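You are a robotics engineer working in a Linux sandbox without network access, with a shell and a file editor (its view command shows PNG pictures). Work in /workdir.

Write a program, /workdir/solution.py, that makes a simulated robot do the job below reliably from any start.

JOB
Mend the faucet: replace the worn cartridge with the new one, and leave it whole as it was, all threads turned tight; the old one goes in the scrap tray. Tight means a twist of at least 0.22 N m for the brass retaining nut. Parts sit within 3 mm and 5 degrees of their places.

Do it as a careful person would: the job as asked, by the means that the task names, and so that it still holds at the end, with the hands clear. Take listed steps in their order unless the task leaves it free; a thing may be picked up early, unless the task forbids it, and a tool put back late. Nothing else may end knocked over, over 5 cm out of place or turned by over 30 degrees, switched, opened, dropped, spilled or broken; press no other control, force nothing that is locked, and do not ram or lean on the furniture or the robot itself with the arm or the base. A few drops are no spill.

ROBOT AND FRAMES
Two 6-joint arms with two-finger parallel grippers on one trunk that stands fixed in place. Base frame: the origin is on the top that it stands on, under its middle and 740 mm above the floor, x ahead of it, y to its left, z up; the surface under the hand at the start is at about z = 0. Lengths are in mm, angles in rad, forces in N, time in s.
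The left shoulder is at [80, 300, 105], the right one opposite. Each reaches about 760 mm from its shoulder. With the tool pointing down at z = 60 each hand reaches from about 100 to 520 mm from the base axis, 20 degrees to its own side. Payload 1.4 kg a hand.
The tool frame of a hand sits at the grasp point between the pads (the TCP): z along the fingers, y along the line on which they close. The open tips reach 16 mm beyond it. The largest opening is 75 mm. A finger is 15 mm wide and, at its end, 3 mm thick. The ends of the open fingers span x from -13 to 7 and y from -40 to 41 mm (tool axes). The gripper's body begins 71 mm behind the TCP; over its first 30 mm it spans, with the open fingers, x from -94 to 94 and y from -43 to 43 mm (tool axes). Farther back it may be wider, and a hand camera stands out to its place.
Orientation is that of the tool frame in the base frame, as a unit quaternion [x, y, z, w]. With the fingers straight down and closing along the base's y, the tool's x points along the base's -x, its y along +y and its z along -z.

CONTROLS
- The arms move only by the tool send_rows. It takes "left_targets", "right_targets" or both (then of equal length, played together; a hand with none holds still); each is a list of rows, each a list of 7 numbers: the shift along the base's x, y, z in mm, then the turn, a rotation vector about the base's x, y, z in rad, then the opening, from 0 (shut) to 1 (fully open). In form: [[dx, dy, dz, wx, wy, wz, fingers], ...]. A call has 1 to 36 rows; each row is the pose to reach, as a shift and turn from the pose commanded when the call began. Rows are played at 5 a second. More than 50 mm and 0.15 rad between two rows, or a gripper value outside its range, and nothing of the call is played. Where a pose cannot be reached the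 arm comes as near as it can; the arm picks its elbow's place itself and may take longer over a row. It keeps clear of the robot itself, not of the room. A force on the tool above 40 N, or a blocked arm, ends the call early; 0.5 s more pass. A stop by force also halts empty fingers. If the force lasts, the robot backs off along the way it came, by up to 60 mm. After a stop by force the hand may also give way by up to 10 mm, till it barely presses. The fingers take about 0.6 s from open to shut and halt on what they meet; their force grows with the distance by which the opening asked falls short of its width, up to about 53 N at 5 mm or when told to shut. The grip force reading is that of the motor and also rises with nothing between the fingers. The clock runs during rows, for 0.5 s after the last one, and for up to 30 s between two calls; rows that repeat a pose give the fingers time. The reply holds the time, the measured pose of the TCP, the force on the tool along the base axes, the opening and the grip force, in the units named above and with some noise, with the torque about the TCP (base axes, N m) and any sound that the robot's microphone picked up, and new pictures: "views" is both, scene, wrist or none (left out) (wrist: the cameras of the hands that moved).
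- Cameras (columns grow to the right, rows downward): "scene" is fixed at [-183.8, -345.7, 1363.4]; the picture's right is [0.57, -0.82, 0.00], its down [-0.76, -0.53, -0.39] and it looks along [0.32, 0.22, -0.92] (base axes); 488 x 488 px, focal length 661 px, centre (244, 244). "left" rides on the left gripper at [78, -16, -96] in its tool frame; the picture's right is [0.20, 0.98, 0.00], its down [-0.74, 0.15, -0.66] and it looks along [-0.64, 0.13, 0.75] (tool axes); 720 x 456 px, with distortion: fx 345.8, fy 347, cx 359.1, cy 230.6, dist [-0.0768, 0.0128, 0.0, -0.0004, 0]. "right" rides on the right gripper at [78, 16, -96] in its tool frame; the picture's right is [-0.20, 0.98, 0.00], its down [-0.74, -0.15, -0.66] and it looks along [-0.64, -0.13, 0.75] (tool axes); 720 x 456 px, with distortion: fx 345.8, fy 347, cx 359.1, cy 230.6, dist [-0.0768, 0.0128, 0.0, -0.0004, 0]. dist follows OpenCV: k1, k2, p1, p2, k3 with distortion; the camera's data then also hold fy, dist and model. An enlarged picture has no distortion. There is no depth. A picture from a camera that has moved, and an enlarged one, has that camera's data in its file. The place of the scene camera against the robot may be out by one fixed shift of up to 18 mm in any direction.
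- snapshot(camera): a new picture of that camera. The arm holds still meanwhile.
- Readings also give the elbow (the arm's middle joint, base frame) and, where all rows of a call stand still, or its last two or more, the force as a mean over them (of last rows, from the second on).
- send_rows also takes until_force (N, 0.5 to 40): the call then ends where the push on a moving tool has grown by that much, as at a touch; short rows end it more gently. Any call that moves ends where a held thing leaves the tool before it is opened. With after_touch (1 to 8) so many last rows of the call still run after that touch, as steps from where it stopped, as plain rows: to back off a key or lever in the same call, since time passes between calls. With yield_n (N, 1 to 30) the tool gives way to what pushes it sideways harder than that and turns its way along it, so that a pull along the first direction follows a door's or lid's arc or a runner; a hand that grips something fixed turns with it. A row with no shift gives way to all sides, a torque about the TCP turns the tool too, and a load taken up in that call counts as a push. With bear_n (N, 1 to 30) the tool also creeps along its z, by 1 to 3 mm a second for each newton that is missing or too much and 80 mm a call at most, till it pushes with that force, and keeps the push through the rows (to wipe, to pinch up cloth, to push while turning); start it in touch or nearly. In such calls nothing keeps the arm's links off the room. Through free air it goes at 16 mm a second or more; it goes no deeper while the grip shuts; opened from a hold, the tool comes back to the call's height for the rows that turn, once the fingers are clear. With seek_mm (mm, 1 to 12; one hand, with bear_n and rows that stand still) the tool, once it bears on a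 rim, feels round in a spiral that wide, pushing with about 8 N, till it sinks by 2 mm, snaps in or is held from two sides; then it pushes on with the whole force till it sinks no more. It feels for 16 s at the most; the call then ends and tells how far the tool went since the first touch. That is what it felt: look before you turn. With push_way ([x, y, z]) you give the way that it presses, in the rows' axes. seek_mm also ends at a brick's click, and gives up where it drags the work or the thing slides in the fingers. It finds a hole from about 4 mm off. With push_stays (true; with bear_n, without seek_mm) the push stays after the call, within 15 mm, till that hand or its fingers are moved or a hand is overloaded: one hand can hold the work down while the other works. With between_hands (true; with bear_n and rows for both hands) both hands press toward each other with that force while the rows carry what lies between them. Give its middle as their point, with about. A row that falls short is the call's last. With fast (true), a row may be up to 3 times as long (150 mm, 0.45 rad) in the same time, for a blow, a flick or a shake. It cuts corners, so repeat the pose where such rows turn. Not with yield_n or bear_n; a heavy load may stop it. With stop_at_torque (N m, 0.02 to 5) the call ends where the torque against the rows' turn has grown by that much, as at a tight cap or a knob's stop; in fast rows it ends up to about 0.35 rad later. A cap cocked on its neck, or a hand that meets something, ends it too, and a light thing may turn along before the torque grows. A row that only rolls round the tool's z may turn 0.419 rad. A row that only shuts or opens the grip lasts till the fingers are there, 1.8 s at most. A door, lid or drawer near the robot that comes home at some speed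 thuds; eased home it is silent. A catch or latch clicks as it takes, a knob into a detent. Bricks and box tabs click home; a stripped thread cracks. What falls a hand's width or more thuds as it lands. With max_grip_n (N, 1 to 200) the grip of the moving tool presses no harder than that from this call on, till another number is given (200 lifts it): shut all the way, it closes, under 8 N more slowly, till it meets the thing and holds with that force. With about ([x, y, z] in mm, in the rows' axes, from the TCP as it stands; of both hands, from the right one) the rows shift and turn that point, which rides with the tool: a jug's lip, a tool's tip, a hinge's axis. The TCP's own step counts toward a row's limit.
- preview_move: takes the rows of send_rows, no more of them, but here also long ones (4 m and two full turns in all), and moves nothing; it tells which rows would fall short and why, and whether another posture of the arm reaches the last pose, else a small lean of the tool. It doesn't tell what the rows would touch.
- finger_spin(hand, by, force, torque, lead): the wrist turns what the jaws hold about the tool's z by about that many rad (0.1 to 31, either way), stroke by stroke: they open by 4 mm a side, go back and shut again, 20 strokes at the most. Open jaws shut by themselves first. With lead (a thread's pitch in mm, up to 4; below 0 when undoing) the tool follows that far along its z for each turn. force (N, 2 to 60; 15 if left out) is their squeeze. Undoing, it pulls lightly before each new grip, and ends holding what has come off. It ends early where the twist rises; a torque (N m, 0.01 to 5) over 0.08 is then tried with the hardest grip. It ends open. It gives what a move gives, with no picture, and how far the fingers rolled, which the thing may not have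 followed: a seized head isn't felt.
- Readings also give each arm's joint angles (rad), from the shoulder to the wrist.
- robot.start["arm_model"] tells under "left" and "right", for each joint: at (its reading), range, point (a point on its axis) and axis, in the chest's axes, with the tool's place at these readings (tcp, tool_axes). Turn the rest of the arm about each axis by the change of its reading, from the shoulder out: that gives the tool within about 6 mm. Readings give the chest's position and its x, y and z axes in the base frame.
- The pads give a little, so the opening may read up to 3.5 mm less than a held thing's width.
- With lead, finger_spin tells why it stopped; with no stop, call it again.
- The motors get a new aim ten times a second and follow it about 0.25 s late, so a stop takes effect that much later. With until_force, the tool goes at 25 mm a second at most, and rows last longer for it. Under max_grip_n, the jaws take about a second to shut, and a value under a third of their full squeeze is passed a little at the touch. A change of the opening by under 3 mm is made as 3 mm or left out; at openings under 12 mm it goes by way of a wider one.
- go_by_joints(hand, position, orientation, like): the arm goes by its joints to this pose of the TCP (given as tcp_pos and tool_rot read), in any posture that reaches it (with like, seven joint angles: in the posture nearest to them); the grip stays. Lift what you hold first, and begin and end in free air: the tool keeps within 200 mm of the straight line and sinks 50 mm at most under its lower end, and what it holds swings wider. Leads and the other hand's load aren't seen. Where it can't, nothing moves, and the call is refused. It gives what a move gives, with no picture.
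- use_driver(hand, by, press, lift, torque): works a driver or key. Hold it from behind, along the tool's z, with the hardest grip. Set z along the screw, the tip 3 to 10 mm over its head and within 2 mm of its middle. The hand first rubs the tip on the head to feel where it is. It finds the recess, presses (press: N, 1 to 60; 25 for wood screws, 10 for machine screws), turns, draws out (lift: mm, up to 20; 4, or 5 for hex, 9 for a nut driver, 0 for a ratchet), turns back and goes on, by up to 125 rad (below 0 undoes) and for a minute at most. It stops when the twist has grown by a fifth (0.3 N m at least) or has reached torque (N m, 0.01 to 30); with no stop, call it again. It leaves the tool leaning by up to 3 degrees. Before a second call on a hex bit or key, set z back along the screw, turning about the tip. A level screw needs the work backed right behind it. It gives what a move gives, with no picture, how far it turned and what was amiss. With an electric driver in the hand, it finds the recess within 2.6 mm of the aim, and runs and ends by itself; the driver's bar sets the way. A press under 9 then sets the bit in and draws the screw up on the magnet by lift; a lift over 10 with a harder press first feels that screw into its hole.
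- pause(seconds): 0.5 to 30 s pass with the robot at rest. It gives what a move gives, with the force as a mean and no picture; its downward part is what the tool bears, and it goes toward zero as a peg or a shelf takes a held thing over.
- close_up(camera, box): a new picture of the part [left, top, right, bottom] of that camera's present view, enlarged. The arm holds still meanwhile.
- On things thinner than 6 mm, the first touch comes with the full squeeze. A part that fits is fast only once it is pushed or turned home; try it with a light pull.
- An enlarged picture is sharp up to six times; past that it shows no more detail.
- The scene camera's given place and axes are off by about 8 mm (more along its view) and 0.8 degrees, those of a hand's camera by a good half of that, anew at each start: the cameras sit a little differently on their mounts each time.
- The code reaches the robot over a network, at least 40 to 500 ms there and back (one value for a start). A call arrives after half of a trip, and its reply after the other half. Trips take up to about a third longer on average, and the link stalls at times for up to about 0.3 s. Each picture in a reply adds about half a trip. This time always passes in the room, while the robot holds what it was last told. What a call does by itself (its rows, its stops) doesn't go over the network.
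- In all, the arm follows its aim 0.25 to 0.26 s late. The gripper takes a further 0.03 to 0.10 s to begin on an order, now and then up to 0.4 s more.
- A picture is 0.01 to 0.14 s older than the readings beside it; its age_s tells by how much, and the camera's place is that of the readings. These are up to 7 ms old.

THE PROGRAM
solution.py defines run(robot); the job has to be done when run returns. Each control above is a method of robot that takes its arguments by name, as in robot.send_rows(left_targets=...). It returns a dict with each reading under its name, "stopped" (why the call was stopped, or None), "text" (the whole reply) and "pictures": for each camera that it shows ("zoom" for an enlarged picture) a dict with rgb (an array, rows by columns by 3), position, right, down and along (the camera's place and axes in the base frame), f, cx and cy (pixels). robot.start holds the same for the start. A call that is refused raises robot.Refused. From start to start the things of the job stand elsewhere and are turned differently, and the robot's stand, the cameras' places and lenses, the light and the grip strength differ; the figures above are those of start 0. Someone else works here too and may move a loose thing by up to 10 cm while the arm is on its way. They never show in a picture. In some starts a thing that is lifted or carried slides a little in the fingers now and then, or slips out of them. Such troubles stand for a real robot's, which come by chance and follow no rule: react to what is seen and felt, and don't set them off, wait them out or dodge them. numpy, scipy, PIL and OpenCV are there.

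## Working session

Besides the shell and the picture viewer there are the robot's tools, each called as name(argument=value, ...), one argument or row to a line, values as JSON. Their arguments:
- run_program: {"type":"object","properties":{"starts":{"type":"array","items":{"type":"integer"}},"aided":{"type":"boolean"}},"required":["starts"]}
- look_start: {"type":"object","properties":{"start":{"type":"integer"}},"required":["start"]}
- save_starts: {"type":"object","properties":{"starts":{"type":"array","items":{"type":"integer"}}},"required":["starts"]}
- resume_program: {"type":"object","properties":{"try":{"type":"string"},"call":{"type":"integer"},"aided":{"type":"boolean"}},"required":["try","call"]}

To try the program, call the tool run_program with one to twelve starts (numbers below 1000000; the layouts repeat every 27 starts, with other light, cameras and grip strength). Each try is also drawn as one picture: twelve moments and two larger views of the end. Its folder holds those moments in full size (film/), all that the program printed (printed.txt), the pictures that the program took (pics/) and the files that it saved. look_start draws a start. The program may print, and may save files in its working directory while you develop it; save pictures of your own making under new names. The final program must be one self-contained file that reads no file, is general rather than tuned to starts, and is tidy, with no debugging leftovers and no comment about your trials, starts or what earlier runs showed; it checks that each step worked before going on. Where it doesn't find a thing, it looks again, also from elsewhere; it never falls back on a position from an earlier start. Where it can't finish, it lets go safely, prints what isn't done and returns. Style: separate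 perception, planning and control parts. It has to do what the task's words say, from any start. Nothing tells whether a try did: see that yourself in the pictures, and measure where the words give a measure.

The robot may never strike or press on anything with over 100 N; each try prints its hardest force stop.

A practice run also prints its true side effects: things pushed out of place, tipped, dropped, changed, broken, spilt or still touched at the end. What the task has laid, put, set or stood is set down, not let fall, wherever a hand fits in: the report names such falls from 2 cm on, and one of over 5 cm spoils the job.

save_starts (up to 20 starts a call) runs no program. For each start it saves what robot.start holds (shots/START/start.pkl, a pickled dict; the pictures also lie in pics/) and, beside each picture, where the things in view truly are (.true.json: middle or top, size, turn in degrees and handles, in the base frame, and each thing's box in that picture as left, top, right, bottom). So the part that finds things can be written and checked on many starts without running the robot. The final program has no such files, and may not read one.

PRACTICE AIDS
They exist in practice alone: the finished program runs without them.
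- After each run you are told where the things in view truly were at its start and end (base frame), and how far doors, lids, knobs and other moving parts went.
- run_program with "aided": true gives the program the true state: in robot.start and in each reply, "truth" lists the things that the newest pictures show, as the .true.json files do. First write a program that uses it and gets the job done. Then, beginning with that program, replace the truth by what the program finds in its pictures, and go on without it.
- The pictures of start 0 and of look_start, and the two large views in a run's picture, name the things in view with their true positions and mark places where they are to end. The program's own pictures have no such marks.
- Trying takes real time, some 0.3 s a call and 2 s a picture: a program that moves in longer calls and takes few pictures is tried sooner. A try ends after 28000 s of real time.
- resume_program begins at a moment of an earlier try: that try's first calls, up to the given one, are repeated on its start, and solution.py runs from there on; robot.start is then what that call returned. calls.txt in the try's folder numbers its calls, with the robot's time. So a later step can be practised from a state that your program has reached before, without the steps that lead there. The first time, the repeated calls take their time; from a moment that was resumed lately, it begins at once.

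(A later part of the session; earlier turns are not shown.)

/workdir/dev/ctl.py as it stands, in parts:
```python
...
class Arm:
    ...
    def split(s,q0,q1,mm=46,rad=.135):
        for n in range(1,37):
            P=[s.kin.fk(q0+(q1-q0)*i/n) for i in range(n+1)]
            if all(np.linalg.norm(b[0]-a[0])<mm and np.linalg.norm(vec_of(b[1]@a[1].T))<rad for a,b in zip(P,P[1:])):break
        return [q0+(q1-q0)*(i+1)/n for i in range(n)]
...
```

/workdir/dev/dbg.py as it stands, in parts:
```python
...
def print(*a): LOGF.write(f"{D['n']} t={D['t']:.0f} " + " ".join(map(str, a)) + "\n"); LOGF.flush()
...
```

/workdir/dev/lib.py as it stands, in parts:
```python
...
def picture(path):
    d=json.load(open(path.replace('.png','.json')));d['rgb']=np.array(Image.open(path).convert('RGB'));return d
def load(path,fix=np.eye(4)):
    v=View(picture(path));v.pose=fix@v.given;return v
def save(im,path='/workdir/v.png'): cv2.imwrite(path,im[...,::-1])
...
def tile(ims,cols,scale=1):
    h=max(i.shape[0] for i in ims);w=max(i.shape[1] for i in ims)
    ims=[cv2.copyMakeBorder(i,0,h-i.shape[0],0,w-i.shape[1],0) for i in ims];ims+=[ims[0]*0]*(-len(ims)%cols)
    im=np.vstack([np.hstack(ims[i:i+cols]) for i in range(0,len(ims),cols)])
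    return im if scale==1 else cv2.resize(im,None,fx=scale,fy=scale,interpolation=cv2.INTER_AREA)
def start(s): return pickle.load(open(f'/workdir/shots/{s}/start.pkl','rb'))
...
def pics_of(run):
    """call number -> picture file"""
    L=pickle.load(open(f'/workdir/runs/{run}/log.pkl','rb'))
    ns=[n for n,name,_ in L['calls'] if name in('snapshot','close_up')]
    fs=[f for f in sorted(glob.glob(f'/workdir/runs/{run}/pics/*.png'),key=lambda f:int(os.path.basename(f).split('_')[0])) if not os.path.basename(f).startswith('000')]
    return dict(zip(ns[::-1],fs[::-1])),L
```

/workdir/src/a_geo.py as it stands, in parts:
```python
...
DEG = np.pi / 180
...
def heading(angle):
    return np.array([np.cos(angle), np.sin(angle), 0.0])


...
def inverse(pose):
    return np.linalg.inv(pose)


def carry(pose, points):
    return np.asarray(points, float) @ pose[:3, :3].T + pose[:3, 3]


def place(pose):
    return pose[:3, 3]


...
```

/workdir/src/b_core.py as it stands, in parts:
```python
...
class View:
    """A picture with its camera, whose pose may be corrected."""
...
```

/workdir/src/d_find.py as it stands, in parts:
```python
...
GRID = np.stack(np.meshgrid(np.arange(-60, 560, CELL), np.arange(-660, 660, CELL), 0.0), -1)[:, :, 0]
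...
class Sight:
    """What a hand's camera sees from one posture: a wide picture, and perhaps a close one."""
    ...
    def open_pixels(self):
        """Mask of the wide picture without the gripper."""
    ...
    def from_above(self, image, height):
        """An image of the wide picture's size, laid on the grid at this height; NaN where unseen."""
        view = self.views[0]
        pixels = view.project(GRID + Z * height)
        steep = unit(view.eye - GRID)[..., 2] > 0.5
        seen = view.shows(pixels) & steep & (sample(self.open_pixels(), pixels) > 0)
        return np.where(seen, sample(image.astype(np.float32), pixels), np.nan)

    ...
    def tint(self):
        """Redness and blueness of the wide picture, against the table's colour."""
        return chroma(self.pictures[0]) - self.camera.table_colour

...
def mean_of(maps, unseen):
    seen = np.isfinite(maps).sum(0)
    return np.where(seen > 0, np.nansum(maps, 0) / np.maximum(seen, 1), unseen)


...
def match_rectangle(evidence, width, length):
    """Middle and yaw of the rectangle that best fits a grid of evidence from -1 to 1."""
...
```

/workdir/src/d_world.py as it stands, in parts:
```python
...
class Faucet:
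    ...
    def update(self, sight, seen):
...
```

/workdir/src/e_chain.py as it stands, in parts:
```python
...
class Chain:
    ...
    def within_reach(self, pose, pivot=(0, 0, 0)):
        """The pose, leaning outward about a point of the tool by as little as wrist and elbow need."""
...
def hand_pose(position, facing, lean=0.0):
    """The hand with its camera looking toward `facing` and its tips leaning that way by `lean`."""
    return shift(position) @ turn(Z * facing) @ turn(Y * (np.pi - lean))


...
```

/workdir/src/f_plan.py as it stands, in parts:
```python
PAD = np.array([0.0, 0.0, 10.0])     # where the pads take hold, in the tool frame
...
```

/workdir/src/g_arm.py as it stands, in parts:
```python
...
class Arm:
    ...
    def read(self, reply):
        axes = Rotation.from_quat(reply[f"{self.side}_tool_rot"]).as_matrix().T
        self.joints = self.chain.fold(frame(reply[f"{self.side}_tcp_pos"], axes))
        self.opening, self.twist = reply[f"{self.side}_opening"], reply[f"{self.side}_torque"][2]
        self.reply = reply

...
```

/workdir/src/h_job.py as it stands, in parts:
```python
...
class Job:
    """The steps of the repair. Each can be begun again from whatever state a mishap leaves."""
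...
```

```bash
cd /workdir; cat dev/dbg.py; cat dev/lib.py; cat dev/lg.sh dev/pics.py; ls runs | tail -15
```

```text
# ---- development logging -------------------------------------------------
import pickle, json, os, time, builtins, traceback
D = dict(n=0, t=0.0, truth=None, fits=[], calls=[], job=None)
LOGF = open("log.txt", "w")
CFG = json.load(open("/workdir/dev/cfg.json"))
def fmt(v, n=1): return "[" + " ".join(f"{x:.{n}f}" for x in np.ravel(v)) + "]"
def print(*a): LOGF.write(f"{D['n']} t={D['t']:.0f} " + " ".join(map(str, a)) + "\n"); LOGF.flush()
def dfmt(a, b): return fmt(difference(a, b) * [1, 1, 1, 57.3, 57.3, 57.3])
class Spy:
    def __init__(s, r): s.r, s.start, s.Refused = r, r.start, r.Refused
    def __getattr__(s, name):
        def call(**k):
            r = getattr(s.r, name)(**k); D["n"] += 1; D["t"] = r.get("t", D["t"])
            if r.get("truth"): D["truth"] = r["truth"]
            for p in r.get("pictures", {}).values(): p["n"] = D["n"]
            odd = [l for l in r["text"].split("\n") if not l.startswith(("left_", "right_", "chest", "t:")) and "joints allow" not in l]
            if odd and name not in ("snapshot", "close_up"): print("    !", name, " | ".join(odd)[:300])
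            D["calls"].append((D["n"], name, {a: b for a, b in r.items() if a not in ("pictures", "text")}))
            return r
        return call
def wrapm(cls, name, after):
    f = getattr(cls, name)
    def g(s, *a, **k):
        out = f(s, *a, **k); after(s, out, *a, **k); return out
    setattr(cls, name, g)
wrapm(View, "__init__", lambda s, o, p: vars(s).update(n=p.get("n", 0), raw=p))
def sname(solids):
    return "+".join(n for n in ("FAUCET", "CARTRIDGE", "NUT", "DOME", "LEVER") if globals()[n][0] in solids)
def after_locate(s, out, solids, guesses, reach, depth, spread, others=(), tries=3):
    D["last"] = out
    D["fits"].append(dict(solids=sname(solids), guesses=guesses, reach=reach, depth=depth, spread=spread, others=[(sname(a), b) for a, b in others],
                          views=[(v.n, v.pose) for v in s.views], tool=s.tool, opening=s.opening, out=out, truth=D["truth"], side=int(s.camera.chain.base[1] > 0)))
    if reach != 48:
        m = shift(Z * 130 if SLAB in solids else middle_of(solids))
        print("      fit", sname(solids), "r%d" % reach, "%.2f" % out[1], dfmt(out[0] @ m, guesses[len(guesses) // 2 if reach == 36 else 0] @ m))
wrapm(Sight, "locate", after_locate)
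TN = {"lever": "faucet lever", "dome": "chrome dome", "nut": "brass retaining nut"}
def truth(part):
    T = {t["name"]: t for t in D["truth"] or []}; t = T.get(TN.get(part.name, part.name))
    return t and f"T {t['centre']} yaw {t['yaw']} tilt {t['tilt']} z {t['foot_top_z']}"
wrapm(World, "see", lambda s, o, part, sight: print("    see", part.name, o, fmt(part.middle), "tilt %.0f" % (tilt_of(part.pose) / DEG), truth(part) or ""))
wrapm(World, "gauge", lambda s, o, part, sight: print("    gauge", part.name, "lift %.1f yaw %.1f" % (o[0], o[1] / DEG), truth(part) or ""))
wrapm(Arm, "settle", lambda s, o, pose: print("    settle", dfmt(s.pose, s.chain.within_reach(pose, s.pivot)), "sag", fmt(s.sag * 1e3)))
wrapm(Arm, "slide", lambda s, o, pose, step=6, push=0: print("    slide z=%.1f" % pose[2, 3], "push", push, dfmt(s.pose, s.chain.within_reach(pose, s.pivot)), "f", fmt(s.reply[s.side + "_ft_force"], 0)))
wrapm(Arm, "travel", lambda s, o, pose: print("    travel", s.side, fmt(place(pose), 0), dfmt(s.pose, s.chain.within_reach(pose, s.pivot))))
wrapm(Arm, "shut", lambda s, o, w: print("    shut", w, s.opening, s.reply[s.side + "_gripper_force"]))
wrapm(Arm, "roll", lambda s, o, a: print("    roll %.3f" % a, "twist", s.twist, "j6 %.3f" % s.joints[5]))
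wrapm(Handler, "stroke", lambda s, o, part, *a, **k: print("    stroke", o, "lift %.1f" % part.lift, "twist", s.arm.twist, "open", s.arm.opening, dfmt(s.arm.pose, turning_pose(part, a[1]))))
wrapm(Handler, "press_home", lambda s, o, part: print("    pressed f", fmt(s.arm.reply[s.arm.side + "_ft_force"], 0), "lift", fmt((inverse(s.world.faucet.pose) @ part.pose @ shift(Z * 140))[:3, 3] - Z * 140)))
wrapm(Handler, "meet_faucet", lambda s, o: print("  offsets", fmt(s.arm.chain.offsets / DEG), fmt(place(s.world.faucet.steady))))
def before(cls, name, text):
    f = getattr(cls, name)
    def g(s, *a, **k):
        print(" ", name, text(s, *a, **k)); return f(s, *a, **k)
    setattr(cls, name, g)
def lean_of(grip): return np.arccos(np.clip(-grip.tool[2, 2], -1, 1)) / DEG
before(Handler, "pick", lambda s, part, grip: f"{s.arm.side} {part.name} lean {lean_of(grip):.0f} at {fmt(part.middle, 0)} tilt {tilt_of(part.pose) / DEG:.0f}")
before(Handler, "lift_off", lambda s, part: "take " + part.name)
before(Handler, "take_over", lambda s, part, giver: part.name)
before(Handler, "set_down", lambda s, part, goal: f"{part.name} {fmt(carry(goal, part.solids[0].middle), 0)}")
before(Handler, "line_up", lambda s, part, yaw, lift, tol, nudge: f"{part.name} {lift} nudge {fmt(nudge)}")
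before(Handler, "search", lambda s, part: s.arm.side + " " + part.name)
wrapm(World, "suspects", lambda s, o, part, *a: print("    suspects", *[fmt(p, 0) for p in o], truth(part) or ""))
wrapm(World, "identify", lambda s, o, part, *a: print("    identify %.2f" % o[1], "" if o[0] is None else fmt(carry(o[0], middle_of(part.solids)), 0) + " tilt %.0f" % (tilt_of(o[0]) / DEG), truth(part) or ""))
wrapm(Handler, "look_for_tray", lambda s, o: print("    tray", fmt(place(s.world.tray), 0), fmt(o, 0), [t["centre"] for t in D["truth"] or [] if "tray" in t["name"]]))
_play = Arm.play
def play(s, aims, stride=46, **k):
    job = D["job"]; part = next((p for p in job.world.parts if p.carrier is s), None)
    if D["drops"] and s.held_width and part and s.pose[2, 3] > 150 and part.middle[2] > 130 and not all(a.held_width for a in job.arms) and D["rng"].random() < CFG.get("chance", 0.1) \
            and not (job.world.is_on_faucet(part, part.pose) and part.middle[2] < 175):
        D["drops"] -= 1; toss = D["rng"].random() < CFG.get("toss", 0) and not isinstance(part, Cartridge); drops, D["drops"] = D["drops"], 0
        if toss:
            spot = carry(free_places(job.world, s.chain, part, part.rest)[0], part.solids[0].middle) * (1, 1, 0); out = s.chain.outward(spot)
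            s.travel(hand_pose(s.chain.base + 330 * heading(out * 0.5) + 215 * Z, out * 0.5, D["rng"].uniform(75, 125) * DEG))
        else: _play(s, aims[:D["rng"].integers(1, len(aims) + 1)], stride, **k)
        D["drops"] = drops; print("  TESTDROP", part.name, "toss" * toss, fmt(place(s.pose), 0))
        s.held_width, s.fingers = 0.0, 1.0; _play(s, [s.aim] * 4); s.fingers = 0.0; _play(s, [s.aim])
        raise Dropped("a part was let slip")
    return _play(s, aims, stride, **k)
Arm.play = play
ARMF = ("aim", "aim_known", "sag", "fingers", "held_width", "pivot", "retired")
def dump_state(job, index):
    w = job.world
    if w.table.taken is None: return
    who = [w.faucet, w.table, *job.arms, None]
    if not os.path.exists("stations.pkl"):
        pickle.dump([[(g.pictures[0].raw, g.opening) for g in a.stations] for a in job.arms], open("stations.pkl", "wb"))
    S = dict(index=index, arms=[dict({k: getattr(a, k) for k in ARMF}, offsets=a.chain.offsets, cam={k: v for k, v in vars(a.camera).items() if k != "chain"}) for a in job.arms],
             faucet={k: v for k, v in vars(w.faucet).items() if k != "chains"}, taken=w.table.taken, tray=w.tray, parts=[(who.index(p.carrier), p.local) for p in w.parts],
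             start={k: v for k, v in D["start"].items() if k in ("arm_model", "chest position", "chest axes")})
    pickle.dump(S, open(f"state_{D['n']}.pkl", "wb"))
def load_state(robot, path):
    S = pickle.load(open(path, "rb")); stations = pickle.load(open(os.path.dirname(path) + "/stations.pkl", "rb"))
    robot.start = dict(pickle.load(open("/workdir/shots/0/start.pkl", "rb")), **S["start"]); D["start"] = robot.start
    job = Job(robot); w = job.world; reply = robot.r.start if "left_tcp_pos" in robot.r.start else robot.pause(seconds=0.5)
    for a, s, st in zip(job.arms, S["arms"], stations):
        a.chain.offsets = s.pop("offsets"); vars(a.camera).update(s.pop("cam")); vars(a).update(s); a.read(reply)
        a.stations = [Sight(a.camera, p, o) for p, o in st]
    vars(w.faucet).update(S["faucet"]); w.table.taken, w.tray = S["taken"], S["tray"]
    for p, (i, l) in zip(w.parts, S["parts"]): p.carrier, p.local = [w.faucet, w.table, *job.arms, None][i], l
    return job, S["index"]
_run, _Job = run, Job
def run(robot):
    global Job
    robot = Spy(robot); D["start"] = robot.start; t0 = time.time(); first = 0
    if "arm_model" in robot.start and robot.start.get("t", 0) < 1:
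        job = _Job(robot); pickle.dump({k: v for k, v in robot.start.items() if k != "pictures"}, open("start.pkl", "wb"))
    else:
        D["n"] = int(CFG["state"].split("_")[-1][:-4]); job, first = load_state(robot, CFG["state"])
    D["rng"] = np.random.default_rng(int(1e6 * abs(job.arms[0].joints.sum())) + CFG.get("seed", 0))
    D["drops"] = CFG.get("drops", 0) * (D["rng"].random() < CFG.get("share", 1))
    D["job"] = job; steps = job.steps()[first:CFG.get("last", 99)]; job.steps = lambda: list(steps); att = job.attempt; done = []
    def attempt(step):
        def logged():
            dump_state(job, first + len(done)); return step()
        att(logged); done.append(1)
    job.attempt = attempt; Job = lambda robot: job
    try: _run(robot)
    except Exception: print(traceback.format_exc())
    if len(done) < len(steps):
        with suppress(Exception):
            robot.snapshot(camera="scene"); robot.close_up(camera="scene", box=[150, 150, 488, 488])
    pickle.dump({k: D[k] for k in ("fits", "calls")}, open("log.pkl", "wb"))
    L = open("log.txt").read()
    builtins.print(f"{len(done)}/{len(steps)} troubles {L.count('Trouble:')} tests {L.count('TESTDROP')} t={D['t']:.0f} real {time.time() - t0:.0f}")
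import glob,json,pickle,time,os
for _f in sorted(glob.glob('/workdir/src/[a-h]_*.py')): exec(compile(open(_f).read(),_f,'exec'))
from PIL import Image
np.set_printoptions(precision=2,suppress=True,linewidth=200)
def picture(path):
    d=json.load(open(path.replace('.png','.json')));d['rgb']=np.array(Image.open(path).convert('RGB'));return d
def load(path,fix=np.eye(4)):
    v=View(picture(path));v.pose=fix@v.given;return v
def save(im,path='/workdir/v.png'): cv2.imwrite(path,im[...,::-1])
def overlay(view,bodies,others=(),k=1,gamma=.7,crop=None):
    im=cv2.resize((255*(view.rgb/255.)**gamma).astype(np.uint8),None,fx=k,fy=k,interpolation=cv2.INTER_CUBIC)
    cols=[(0,255,0),(255,0,255),(0,255,255),(255,255,0)]
    for i,(s,p) in enumerate(bodies):
        m=carry_marks(p,visible_marks(s,p,view.eye,[b for j,b in enumerate(bodies) if j!=i]+list(others)))
        for u in view.project(m[:,:3]):
            if view.shows(u): cv2.circle(im,tuple((((u+.5)*k-.5)*16).round().astype(int)),12,cols[i%4],-1,cv2.LINE_AA,4)
    return im
def tile(ims,cols,scale=1):
    h=max(i.shape[0] for i in ims);w=max(i.shape[1] for i in ims)
    ims=[cv2.copyMakeBorder(i,0,h-i.shape[0],0,w-i.shape[1],0) for i in ims];ims+=[ims[0]*0]*(-len(ims)%cols)
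    im=np.vstack([np.hstack(ims[i:i+cols]) for i in range(0,len(ims),cols)])
    return im if scale==1 else cv2.resize(im,None,fx=scale,fy=scale,interpolation=cv2.INTER_AREA)
def start(s): return pickle.load(open(f'/workdir/shots/{s}/start.pkl','rb'))
def tool_of(r,h):
    T=shift(r[h+'_tcp_pos']);T[:3,:3]=Rotation.from_quat(r[h+'_tool_rot']).as_matrix();return T
def truth_of(s):
    T={}
    for c in('scene','left','right'):
        for t in json.load(open(f'/workdir/shots/{s%27}/pics/000_{c}.true.json'))['things']: T.setdefault(t['name'],t)
    f=T['old kitchen faucet'];a=np.radians(f['yaw']);T['F']=shift(np.array(f['centre'])*[1,1,0])@turn(Z*a)@shift([72.5,-40,0])
    return T
def pics_of(run):
    """call number -> picture file"""
    L=pickle.load(open(f'/workdir/runs/{run}/log.pkl','rb'))
    ns=[n for n,name,_ in L['calls'] if name in('snapshot','close_up')]
    fs=[f for f in sorted(glob.glob(f'/workdir/runs/{run}/pics/*.png'),key=lambda f:int(os.path.basename(f).split('_')[0])) if not os.path.basename(f).startswith('000')]
    return dict(zip(ns[::-1],fs[::-1])),L
#!/bin/bash
# run first last [width]
awk -v a=$2 -v b=$3 '$1>=a && $1<=b' runs/$1/log.txt | grep -av "${5:-  fit }" | sed 's/  */ /g; s/; the commanded pose is now the measured one//' | cut -c1-${4:-150}
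import sys
exec(open('/workdir/dev/lib.py').read())
run=sys.argv[1];P,L=pics_of(run);ims=[]
for a in sys.argv[2:]:
    n=int(a.rstrip('f'));v=load(P[n]);im=(255*(v.rgb/255.)**.7).astype(np.uint8)
    if a.endswith('f'):
        fits=[f for f in L['fits'] if any(m==n for m,_ in f['views'])];f=max(fits,key=lambda f:f['out'][1])
        v.pose=dict(f['views'])[n];S=sum((globals()[k] for k in f['solids'].split('+')),[])
        im=overlay(v,[(S,f['out'][0]),(fingers(f['opening']),f['tool'])])
    k=456/im.shape[0];im=cv2.resize(im,None,fx=k,fy=k,interpolation=cv2.INTER_AREA);cv2.putText(im,a,(5,20),0,.6,(255,255,0),2);ims.append(im)
rows=[[]]
for im in ims:
    if sum(i.shape[1] for i in rows[-1])+im.shape[1]>1450: rows.append([])
    rows[-1].append(im)
save(tile([np.hstack(r) for r in rows],1))
029_start53
031_start32
031_start34
032_start29
032_start31
032_start33
032_start35
032_start37
032_start38
032_start39
032_start40
032_start42
032_start43
032_start46
032_start47
```

```bash
cd /workdir; bash dev/lg.sh 032_start35 138 160 170; echo; bash dev/lg.sh 032_start39 52 70 170; echo; bash dev/lg.sh 032_start35 196 235 170
```

```text
138 t=216 slide z=154.7 push 0 [-1.0 0.8 -9.6 1.0 0.6 -0.2] f [-2 2 -8]
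142 t=222 shut 31.4 31.2 51.0
143 t=228 stroke False lift 5.8 twist -0.1 open 31.2 [0.0 -0.5 -0.6 0.0 -0.2 -0.2]
144 t=229 slide z=155.1 push 0 [-0.8 0.6 -9.4 0.9 0.8 -0.3] f [-3 3 -10]
148 t=235 shut 31.4 31.2 50.6
149 t=241 stroke False lift 6.5 twist 0.0 open 31.2 [1.1 0.1 -0.3 -0.2 -0.5 -0.3]
150 t=242 slide z=156.2 push 0 [-1.0 0.6 -0.6 0.2 0.2 -0.2] f [-2 2 -3]
150 t=242 lift_off take nut
151 t=244 slide z=195.7 push 0 [0.3 0.3 -0.7 0.1 0.1 0.1] f [-0 -0 -1]
151 t=244 set_down nut [316 492 5]
151 t=244 Trouble: a pose is out of reach.
151 t=244 set_down nut [316 492 5]
152 t=251 travel left [316 493 64] [0.9 -0.1 0.9 0.1 -0.1 0.0]
154 t=251 see nut True [315.8 492.3 50.3] tilt 0 T [321.0, 487.0, 48.0] yaw -122.0 tilt 2 z [37.0, 60.0]
155 t=253 slide z=33.9 push 0 [-1.0 -0.6 0.4 -0.0 0.2 0.1] f [1 -1 0]
156 t=255 slide z=27.9 push 0 [-0.6 -0.1 -0.1 -0.1 -0.0 -0.1] f [2 -0 2]
157 t=256 slide z=21.9 push 0 [0.3 -1.2 5.5 0.2 0.0 -0.1] f [1 1 6]
160 t=260 slide z=77.8 push 0 [-0.4 0.1 0.6 -0.0 -0.0 0.1] f [-0 0 -2]

53 t=100 identify 0.80 [394 -207 49] tilt 11 T [385.0, -207.0, 38.0] yaw 110.0 tilt 10 z [-4.0, 80.0]
53 t=100 Done: stand the new cartridge up.
53 t=100 pick right lever lean 12 at [241 -42 162] tilt 0
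54 t=109 travel right [240 -44 212] [-1.9 -1.5 -3.0 -0.8 0.9 0.2]
56 t=109 see lever True [240.2 -42.6 162.5] tilt 0 T [198.0, -54.0, 155.0] yaw -72.0 tilt 0 z [144.0, 167.0]
59 t=113 see lever True [240.7 -42.7 163.2] tilt 0 T [198.0, -54.0, 155.0] yaw -72.0 tilt 0 z [144.0, 167.0]
60 t=117 settle [-0.6 -1.2 -0.9 -0.3 0.2 -0.0] sag [-0.3 0.1 2.1 2.0 0.2 -0.1]
61 t=119 shut 34.6 35.1 55.3
61 t=119 lift_off take lever
62 t=120 slide z=185.6 push 0 [0.1 -0.1 -21.6 -2.9 2.1 -0.0] f [-1 -4 -16]
63 t=122 ! send_rows heard: pop
63 t=122 slide z=185.6 push 8 [1.2 2.5 14.0 2.7 -1.7 -0.0] f [0 -1 -4]
63 t=122 set_down lever [306 -331 15]
63 t=122 Trouble: a pose is out of reach.
63 t=122 set_down lever [306 -331 15]
64 t=127 travel right [301 -330 56] [-2.2 -1.1 -1.3 -0.0 0.7 0.0]
66 t=127 see lever True [302.7 -331.6 54.5] tilt 13 T [270.0, -312.0, 40.0] yaw -121.0 tilt 14 z [16.0, 64.0]
67 t=131 slide z=27.0 push 0 [-2.1 0.2 -1.7 0.6 0.5 0.1] f [-0 -0 0]
68 t=132 slide z=21.0 push 0 [-2.5 0.4 -0.3 0.5 0.6 -0.0] f [-0 -1 2]
69 t=134 slide z=15.0 push 0 [-2.4 0.5 5.3 0.3 0.6 0.2] f [-2 -0 10]

197 t=308 see worn cartridge True [206.8 37.3 127.6] tilt 0 T [204.0, 36.0, 117.0] yaw -127.0 tilt 0 z [77.0, 156.0]
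198 t=311 settle [0.4 -0.4 -0.9 0.1 -0.1 -0.1] sag [0.1 3.6 1.0 -2.2 -0.1 0.0]
199 t=312 shut 22.7 22.4 50.9
199 t=312 lift_off take worn cartridge
200 t=315 slide z=195.9 push 0 [-0.3 0.9 -0.8 0.2 0.1 0.1] f [-1 2 -2]
201 t=320 travel left [368 414 225] [-4.0 -1.8 -3.7 -0.2 0.9 0.4]
203 t=323 travel left [180 508 225] [-2.3 -1.9 -0.0 0.2 0.4 -0.2]
205 t=324 travel left [244 454 225] [-0.9 -1.0 -1.0 -0.3 0.4 0.2]
207 t=326 travel left [286 382 225] [0.9 0.5 -1.6 -0.4 0.2 0.4]
209 t=328 travel left [300 300 225] [-1.8 -1.5 0.7 0.3 -0.3 -0.4]
211 t=329 travel left [286 218 225] [-1.4 -1.0 -1.3 -0.1 0.6 -0.0]
213 t=331 travel left [244 146 225] [0.5 0.9 -1.3 0.3 0.2 -0.3]
215 t=332 travel left [180 92 225] [1.0 0.2 1.0 -0.2 -0.0 0.1]
216 t=332 Trouble: the scrap tray is not to be seen.
216 t=332 set_down worn cartridge [140 548 31]
217 t=339 travel left [140 547 98] [-3.5 -0.2 0.9 0.0 0.2 -0.4]
219 t=339 see worn cartridge True [135.5 545.7 84.3] tilt 1 T [143.0, 544.0, 73.0] yaw 8.0 tilt 2 z [33.0, 113.0]
220 t=341 slide z=68.4 push 0 [-0.1 -2.2 -1.8 -0.4 0.1 -0.2] f [0 1 1]
221 t=342 slide z=62.4 push 0 [-0.8 -2.3 2.4 -0.5 0.0 0.1] f [-1 1 6]
222 t=344 slide z=56.4 push 0 [-0.3 -2.4 8.2 -0.4 0.1 -0.1] f [0 -0 10]
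225 t=347 slide z=115.1 push 0 [-0.8 -1.7 0.5 -0.2 0.0 0.1] f [0 -0 -1]
227 t=347 see worn cartridge True [140.9 539.1 49.8] tilt 10 T [149.0, 538.0, 38.0] yaw 9.0 tilt 10 z [-4.0, 80.0]
227 t=347 search left worn cartridge
228 t=351 travel left [175 504 222] [-1.3 -0.5 0.1 0.1 0.3 0.0]
229 t=351 suspects [144 532 18] [136 566 18] [140 498 18] [215 528 18] T [149.0, 538.0, 38.0] yaw 9.0 tilt 10 z [-4.0, 80.0]
231 t=351 identify 0.48 [135 551 23] tilt 96 T [149.0, 538.0, 38.0] yaw 9.0 tilt 10 z [-4.0, 80.0]
233 t=351 identify 0.58 [141 539 54] tilt 4 T [149.0, 538.0, 38.0] yaw 9.0 tilt 10 z [-4.0, 80.0]
235 t=351 identify 0.34 [135 531 13] tilt 103 T [149.0, 538.0, 38.0] yaw 9.0 tilt 10 z [-4.0, 80.0]
```

```bash
cd /workdir; grep -a TESTDROP runs/032_start35/log.txt runs/032_start39/log.txt; grep -a "tray" runs/032_start35/log.txt | cut -c1-150; rm -f v.png; python3 dev/pics.py 032_start35 202 206 208 210
```

```text
216 t=332 Trouble: the scrap tray is not to be seen.
252 t=377     tray [308 356 0] [-4 -4 0] [[316.0, 354.0, 15.0]]
511 t=802 Stopped: the fingers missed the lever. Not done: put the lever on, see the worn cartridge in the tray.
```

View /workdir/v.png

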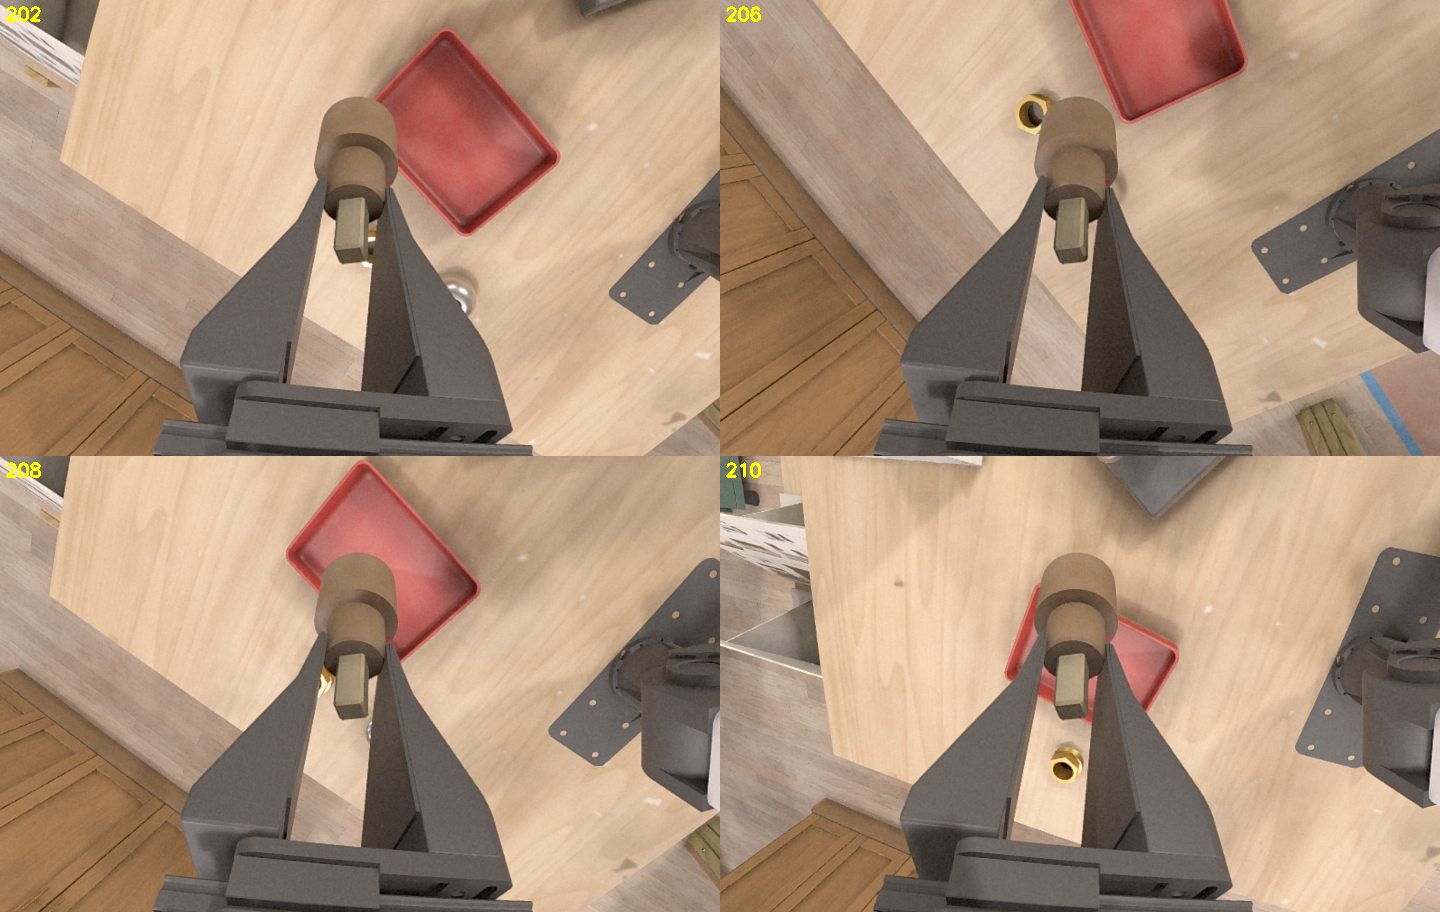

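```bash
cd /workdir; cat > dev/off.py <<'EOF'
"""offline helpers: rebuild a Job from a run's state dump"""
exec(open('/workdir/dev/lib.py').read())
class FakeRobot:
    def __init__(s,st): s.start=st
def load_job(run,call):
    states=sorted((int(f.split('_')[-1][:-4]),f) for f in glob.glob(f'/workdir/runs/{run}/state_*.pkl'))
    n,path=[e for e in states if e[0]<=call][-1]
    S=pickle.load(open(path,'rb'));stations=pickle.load(open(f'/workdir/runs/{run}/stations.pkl','rb'))
    job=Job(FakeRobot(dict(start(0),**S['start'])));w=job.world
    for a,s,st in zip(job.arms,S['arms'],stations):
        a.chain.offsets=s.pop('offsets');vars(a.camera).update(s.pop('cam'));vars(a).update(s)
        a.stations=[Sight(a.camera,p,o) for p,o in st]
    vars(w.faucet).update(S['faucet']);w.table.taken,w.tray=S['taken'],S['tray']
    for p,(i,l) in zip(w.parts,S['parts']): p.carrier,p.local=[w.faucet,w.table,*job.arms,None][i],l
    return job
def sight_at(job,P,L,n,loaded=False):
    side='left' if 'left' in P[n] else 'right';arm=job.arms[side=='left']
    r=[c[2] for c in L['calls'] if c[0]<=n and side+'_opening' in c[2]][-1]
    s=Sight(arm.camera,picture(P[n]),r[side+'_opening'],loaded)
    if n+1 in P and 'zoom' in P[n+1]: s.pictures.append(View(picture(P[n+1])))
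    return s
EOF
cat > dev/t45.py <<'EOF'
exec(open('/workdir/dev/off.py').read())
run='032_start35';job=load_job(run,200);P,L=pics_of(run);ims=[]
for ns in ([202],[204,206,208,210,212,214,216]):
    S=[sight_at(job,P,L,n,True) for n in ns]
    red = mean_of([2 * sight.from_above(sight.tint() @ (1, 0.5) > 0.28, 20) - 1 for sight in S], 0.0)
    tray = match_rectangle(red, 110, 150)
    inside = np.all(np.abs(carry(inverse(tray), GRID)[..., :2]) < (50, 70), -1)
    print(place(tray),np.mean(red[inside]>0),np.mean(red[inside]<0))
    ims.append(cv2.resize(np.dstack([((red[165:]+1)*127).astype(np.uint8)]*3),None,fx=2,fy=2))
s=sight_at(job,P,L,202,True);ims.append(s.pictures[0].rgb*s.open_pixels()[...,None]);save(tile(ims,3))
c=job.arms[0].chain
for lean in range(75,126,10):
  for out in (-1,-.5,0,.5):
    try: c.within_reach(hand_pose(c.base + 330 * heading(out * 0.5) + 215 * Z, out * 0.5, lean*DEG),PAD)
    except Trouble: print('unreachable',lean,out)
EOF
rm -f v.png; python3 dev/t45.py
```

```text
[308. 360.   0.] 0.5990836197021764 0.0
[308. 360.   0.] 0.5922107674684994 0.0
unreachable 125 -1
unreachable 125 -0.5
unreachable 125 0
unreachable 125 0.5
```

View /workdir/v.png

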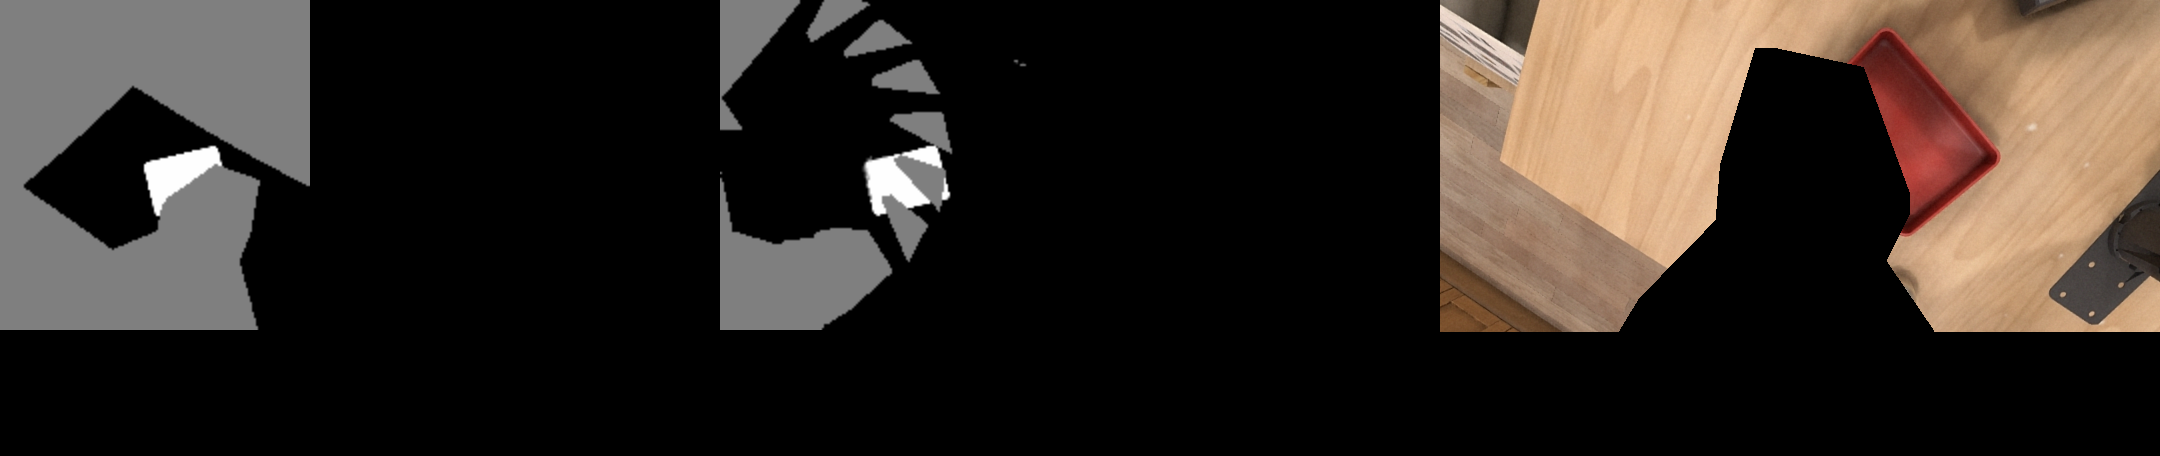

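```bash
cd /workdir; cp -r src bak/src_032; cat dev/t44.py; cat dev/t43.py | head -40; cat dev/sub.py; grep -n "suspects\|identify\|search\|found\|ROOMS\|room" dev/mock.py
```

```text
exec(open('/workdir/dev/lib.py').read())
from scipy.optimize import minimize
def dome(ri,rc,zc,rh,zh): return [Lathe([(ri,115,True),(25,115,True),*arc((13.8,129.5),(11.2,13.15),0,90,30),(8.4,142.65,True),(rh,zh,True),(rc,zc,True)],spacing=1.5)]
C=[]
for run,ns,flip in (('032_start33',(143,146,149),0),('032_start40',(131,134),1),('032_start40',(153,),0)):
    P,L=pics_of(run)
    for n in ns:
        fits=[f for f in L['fits'] if any(m==n for m,_ in f['views']) and (n!=153 or f['out'][0][2,2]<-.8)];f=max(fits,key=lambda f:f['out'][1]);V=[]
        for m,p in f['views']: v=load(P[m]);v.pose=p;V.append(v)
        g=f['out'][0]
        if flip: g=g@turn(X*np.pi,Z*128)
        G=[g@turn(np.array([a,b,0]),Z*128) for a in(-.2,0,.2) for b in(-.2,0,.2)]
        o=[(fingers(f['opening']),f['tool'])]
        p,s=locate(dome(22.8,21,130,8.4,140),G,V,10,20,[20,20,20,.3,.3,.002],o,tries=5);C.append([V,p,o]);print(n,s)
def score(x,up=False):
    D=dome(*x);t=0
    for c in C:
        p,s=refine(D,c[1],c[0],c[1],[20,20,20,.3,.3,.002],c[2],widths=(2,1,.7));t+=s
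        if up:c[1]=p
    return t/len(C)
x=np.array([22.8,21,130,8.4,140.])
for it in range(2):
  for k,st in ((1,.6),(2,1.2),(0,.2),(4,.8)):
    c=[x+np.eye(5)[k]*st*j for j in range(-3,4)];s=[score(y) for y in c];x=c[np.argmax(s)];print(x,max(s));score(x,True)
save(tile([overlay(c[0][1],[(dome(*x),c[1])])[40:-40,170:-170] for c in C],3))
exec(open('/workdir/dev/lib.py').read())
R={}
for d in sorted(glob.glob('runs/032_start*')):
    run=d.split('/')[1];P,L=pics_of(run);S=pickle.load(open(sorted(glob.glob(d+'/state_*'))[0],'rb'))
    tc=[a['cam']['table_colour'] for a in S['arms']];seen={}
    for f in L['fits']:
        if 'FAUCET' in f['solids'] or f['out'][1]<.6 or len(f['views'])<2: continue
        sol=globals()[f['solids']];c=carry(f['out'][0],sol[0].middle)
        T=[t for t in f['truth'] if f['solids'].lower() in t['name'] and np.linalg.norm(np.subtract(t['centre'],c))<(55 if sol is LEVER else 30)]
        if not T: continue
        name=T[0]['name'];seen[name]=seen.get(name,0)+1
        if seen[name]%2: continue
        n,pose=f['views'][1];v=load(P[n]);v.pose=pose
        m=np.zeros(v.rgb.shape[:2],np.uint8);cv2.fillConvexPoly(m,cv2.convexHull(v.project(carry(f['out'][0],sol[0].edges(carry(inverse(f['out'][0]),v.eye))[:,:3])).astype(np.int32)),1)
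        for s in fingers(f['opening']): cv2.fillConvexPoly(m,cv2.convexHull(v.project(carry(f['tool'],s.corners)).astype(np.int32)),0)
        if m.sum()<500: continue
        t=chroma(v)[m>0]-tc[f['side']]
        R.setdefault(name,[]).append([*np.median(t,0),np.mean(np.linalg.norm(t,axis=1)>.12)])
    print(run,np.array(tc).ravel())
for k,v in R.items(): print(k,len(v));print(np.percentile(v,[0,10,50,90,100],axis=0).T)
def sub(path, old, new):
    path='/workdir/src/'+path
    s=open(path).read(); assert s.count(old)==1,(path,old,s.count(old)); open(path,'w').write(s.replace(old,new))
124:def suspects(self,part,sight,earlier):
127:World.suspects=suspects
128:def identify(self,part,sight,point):
132:World.identify=identify
```

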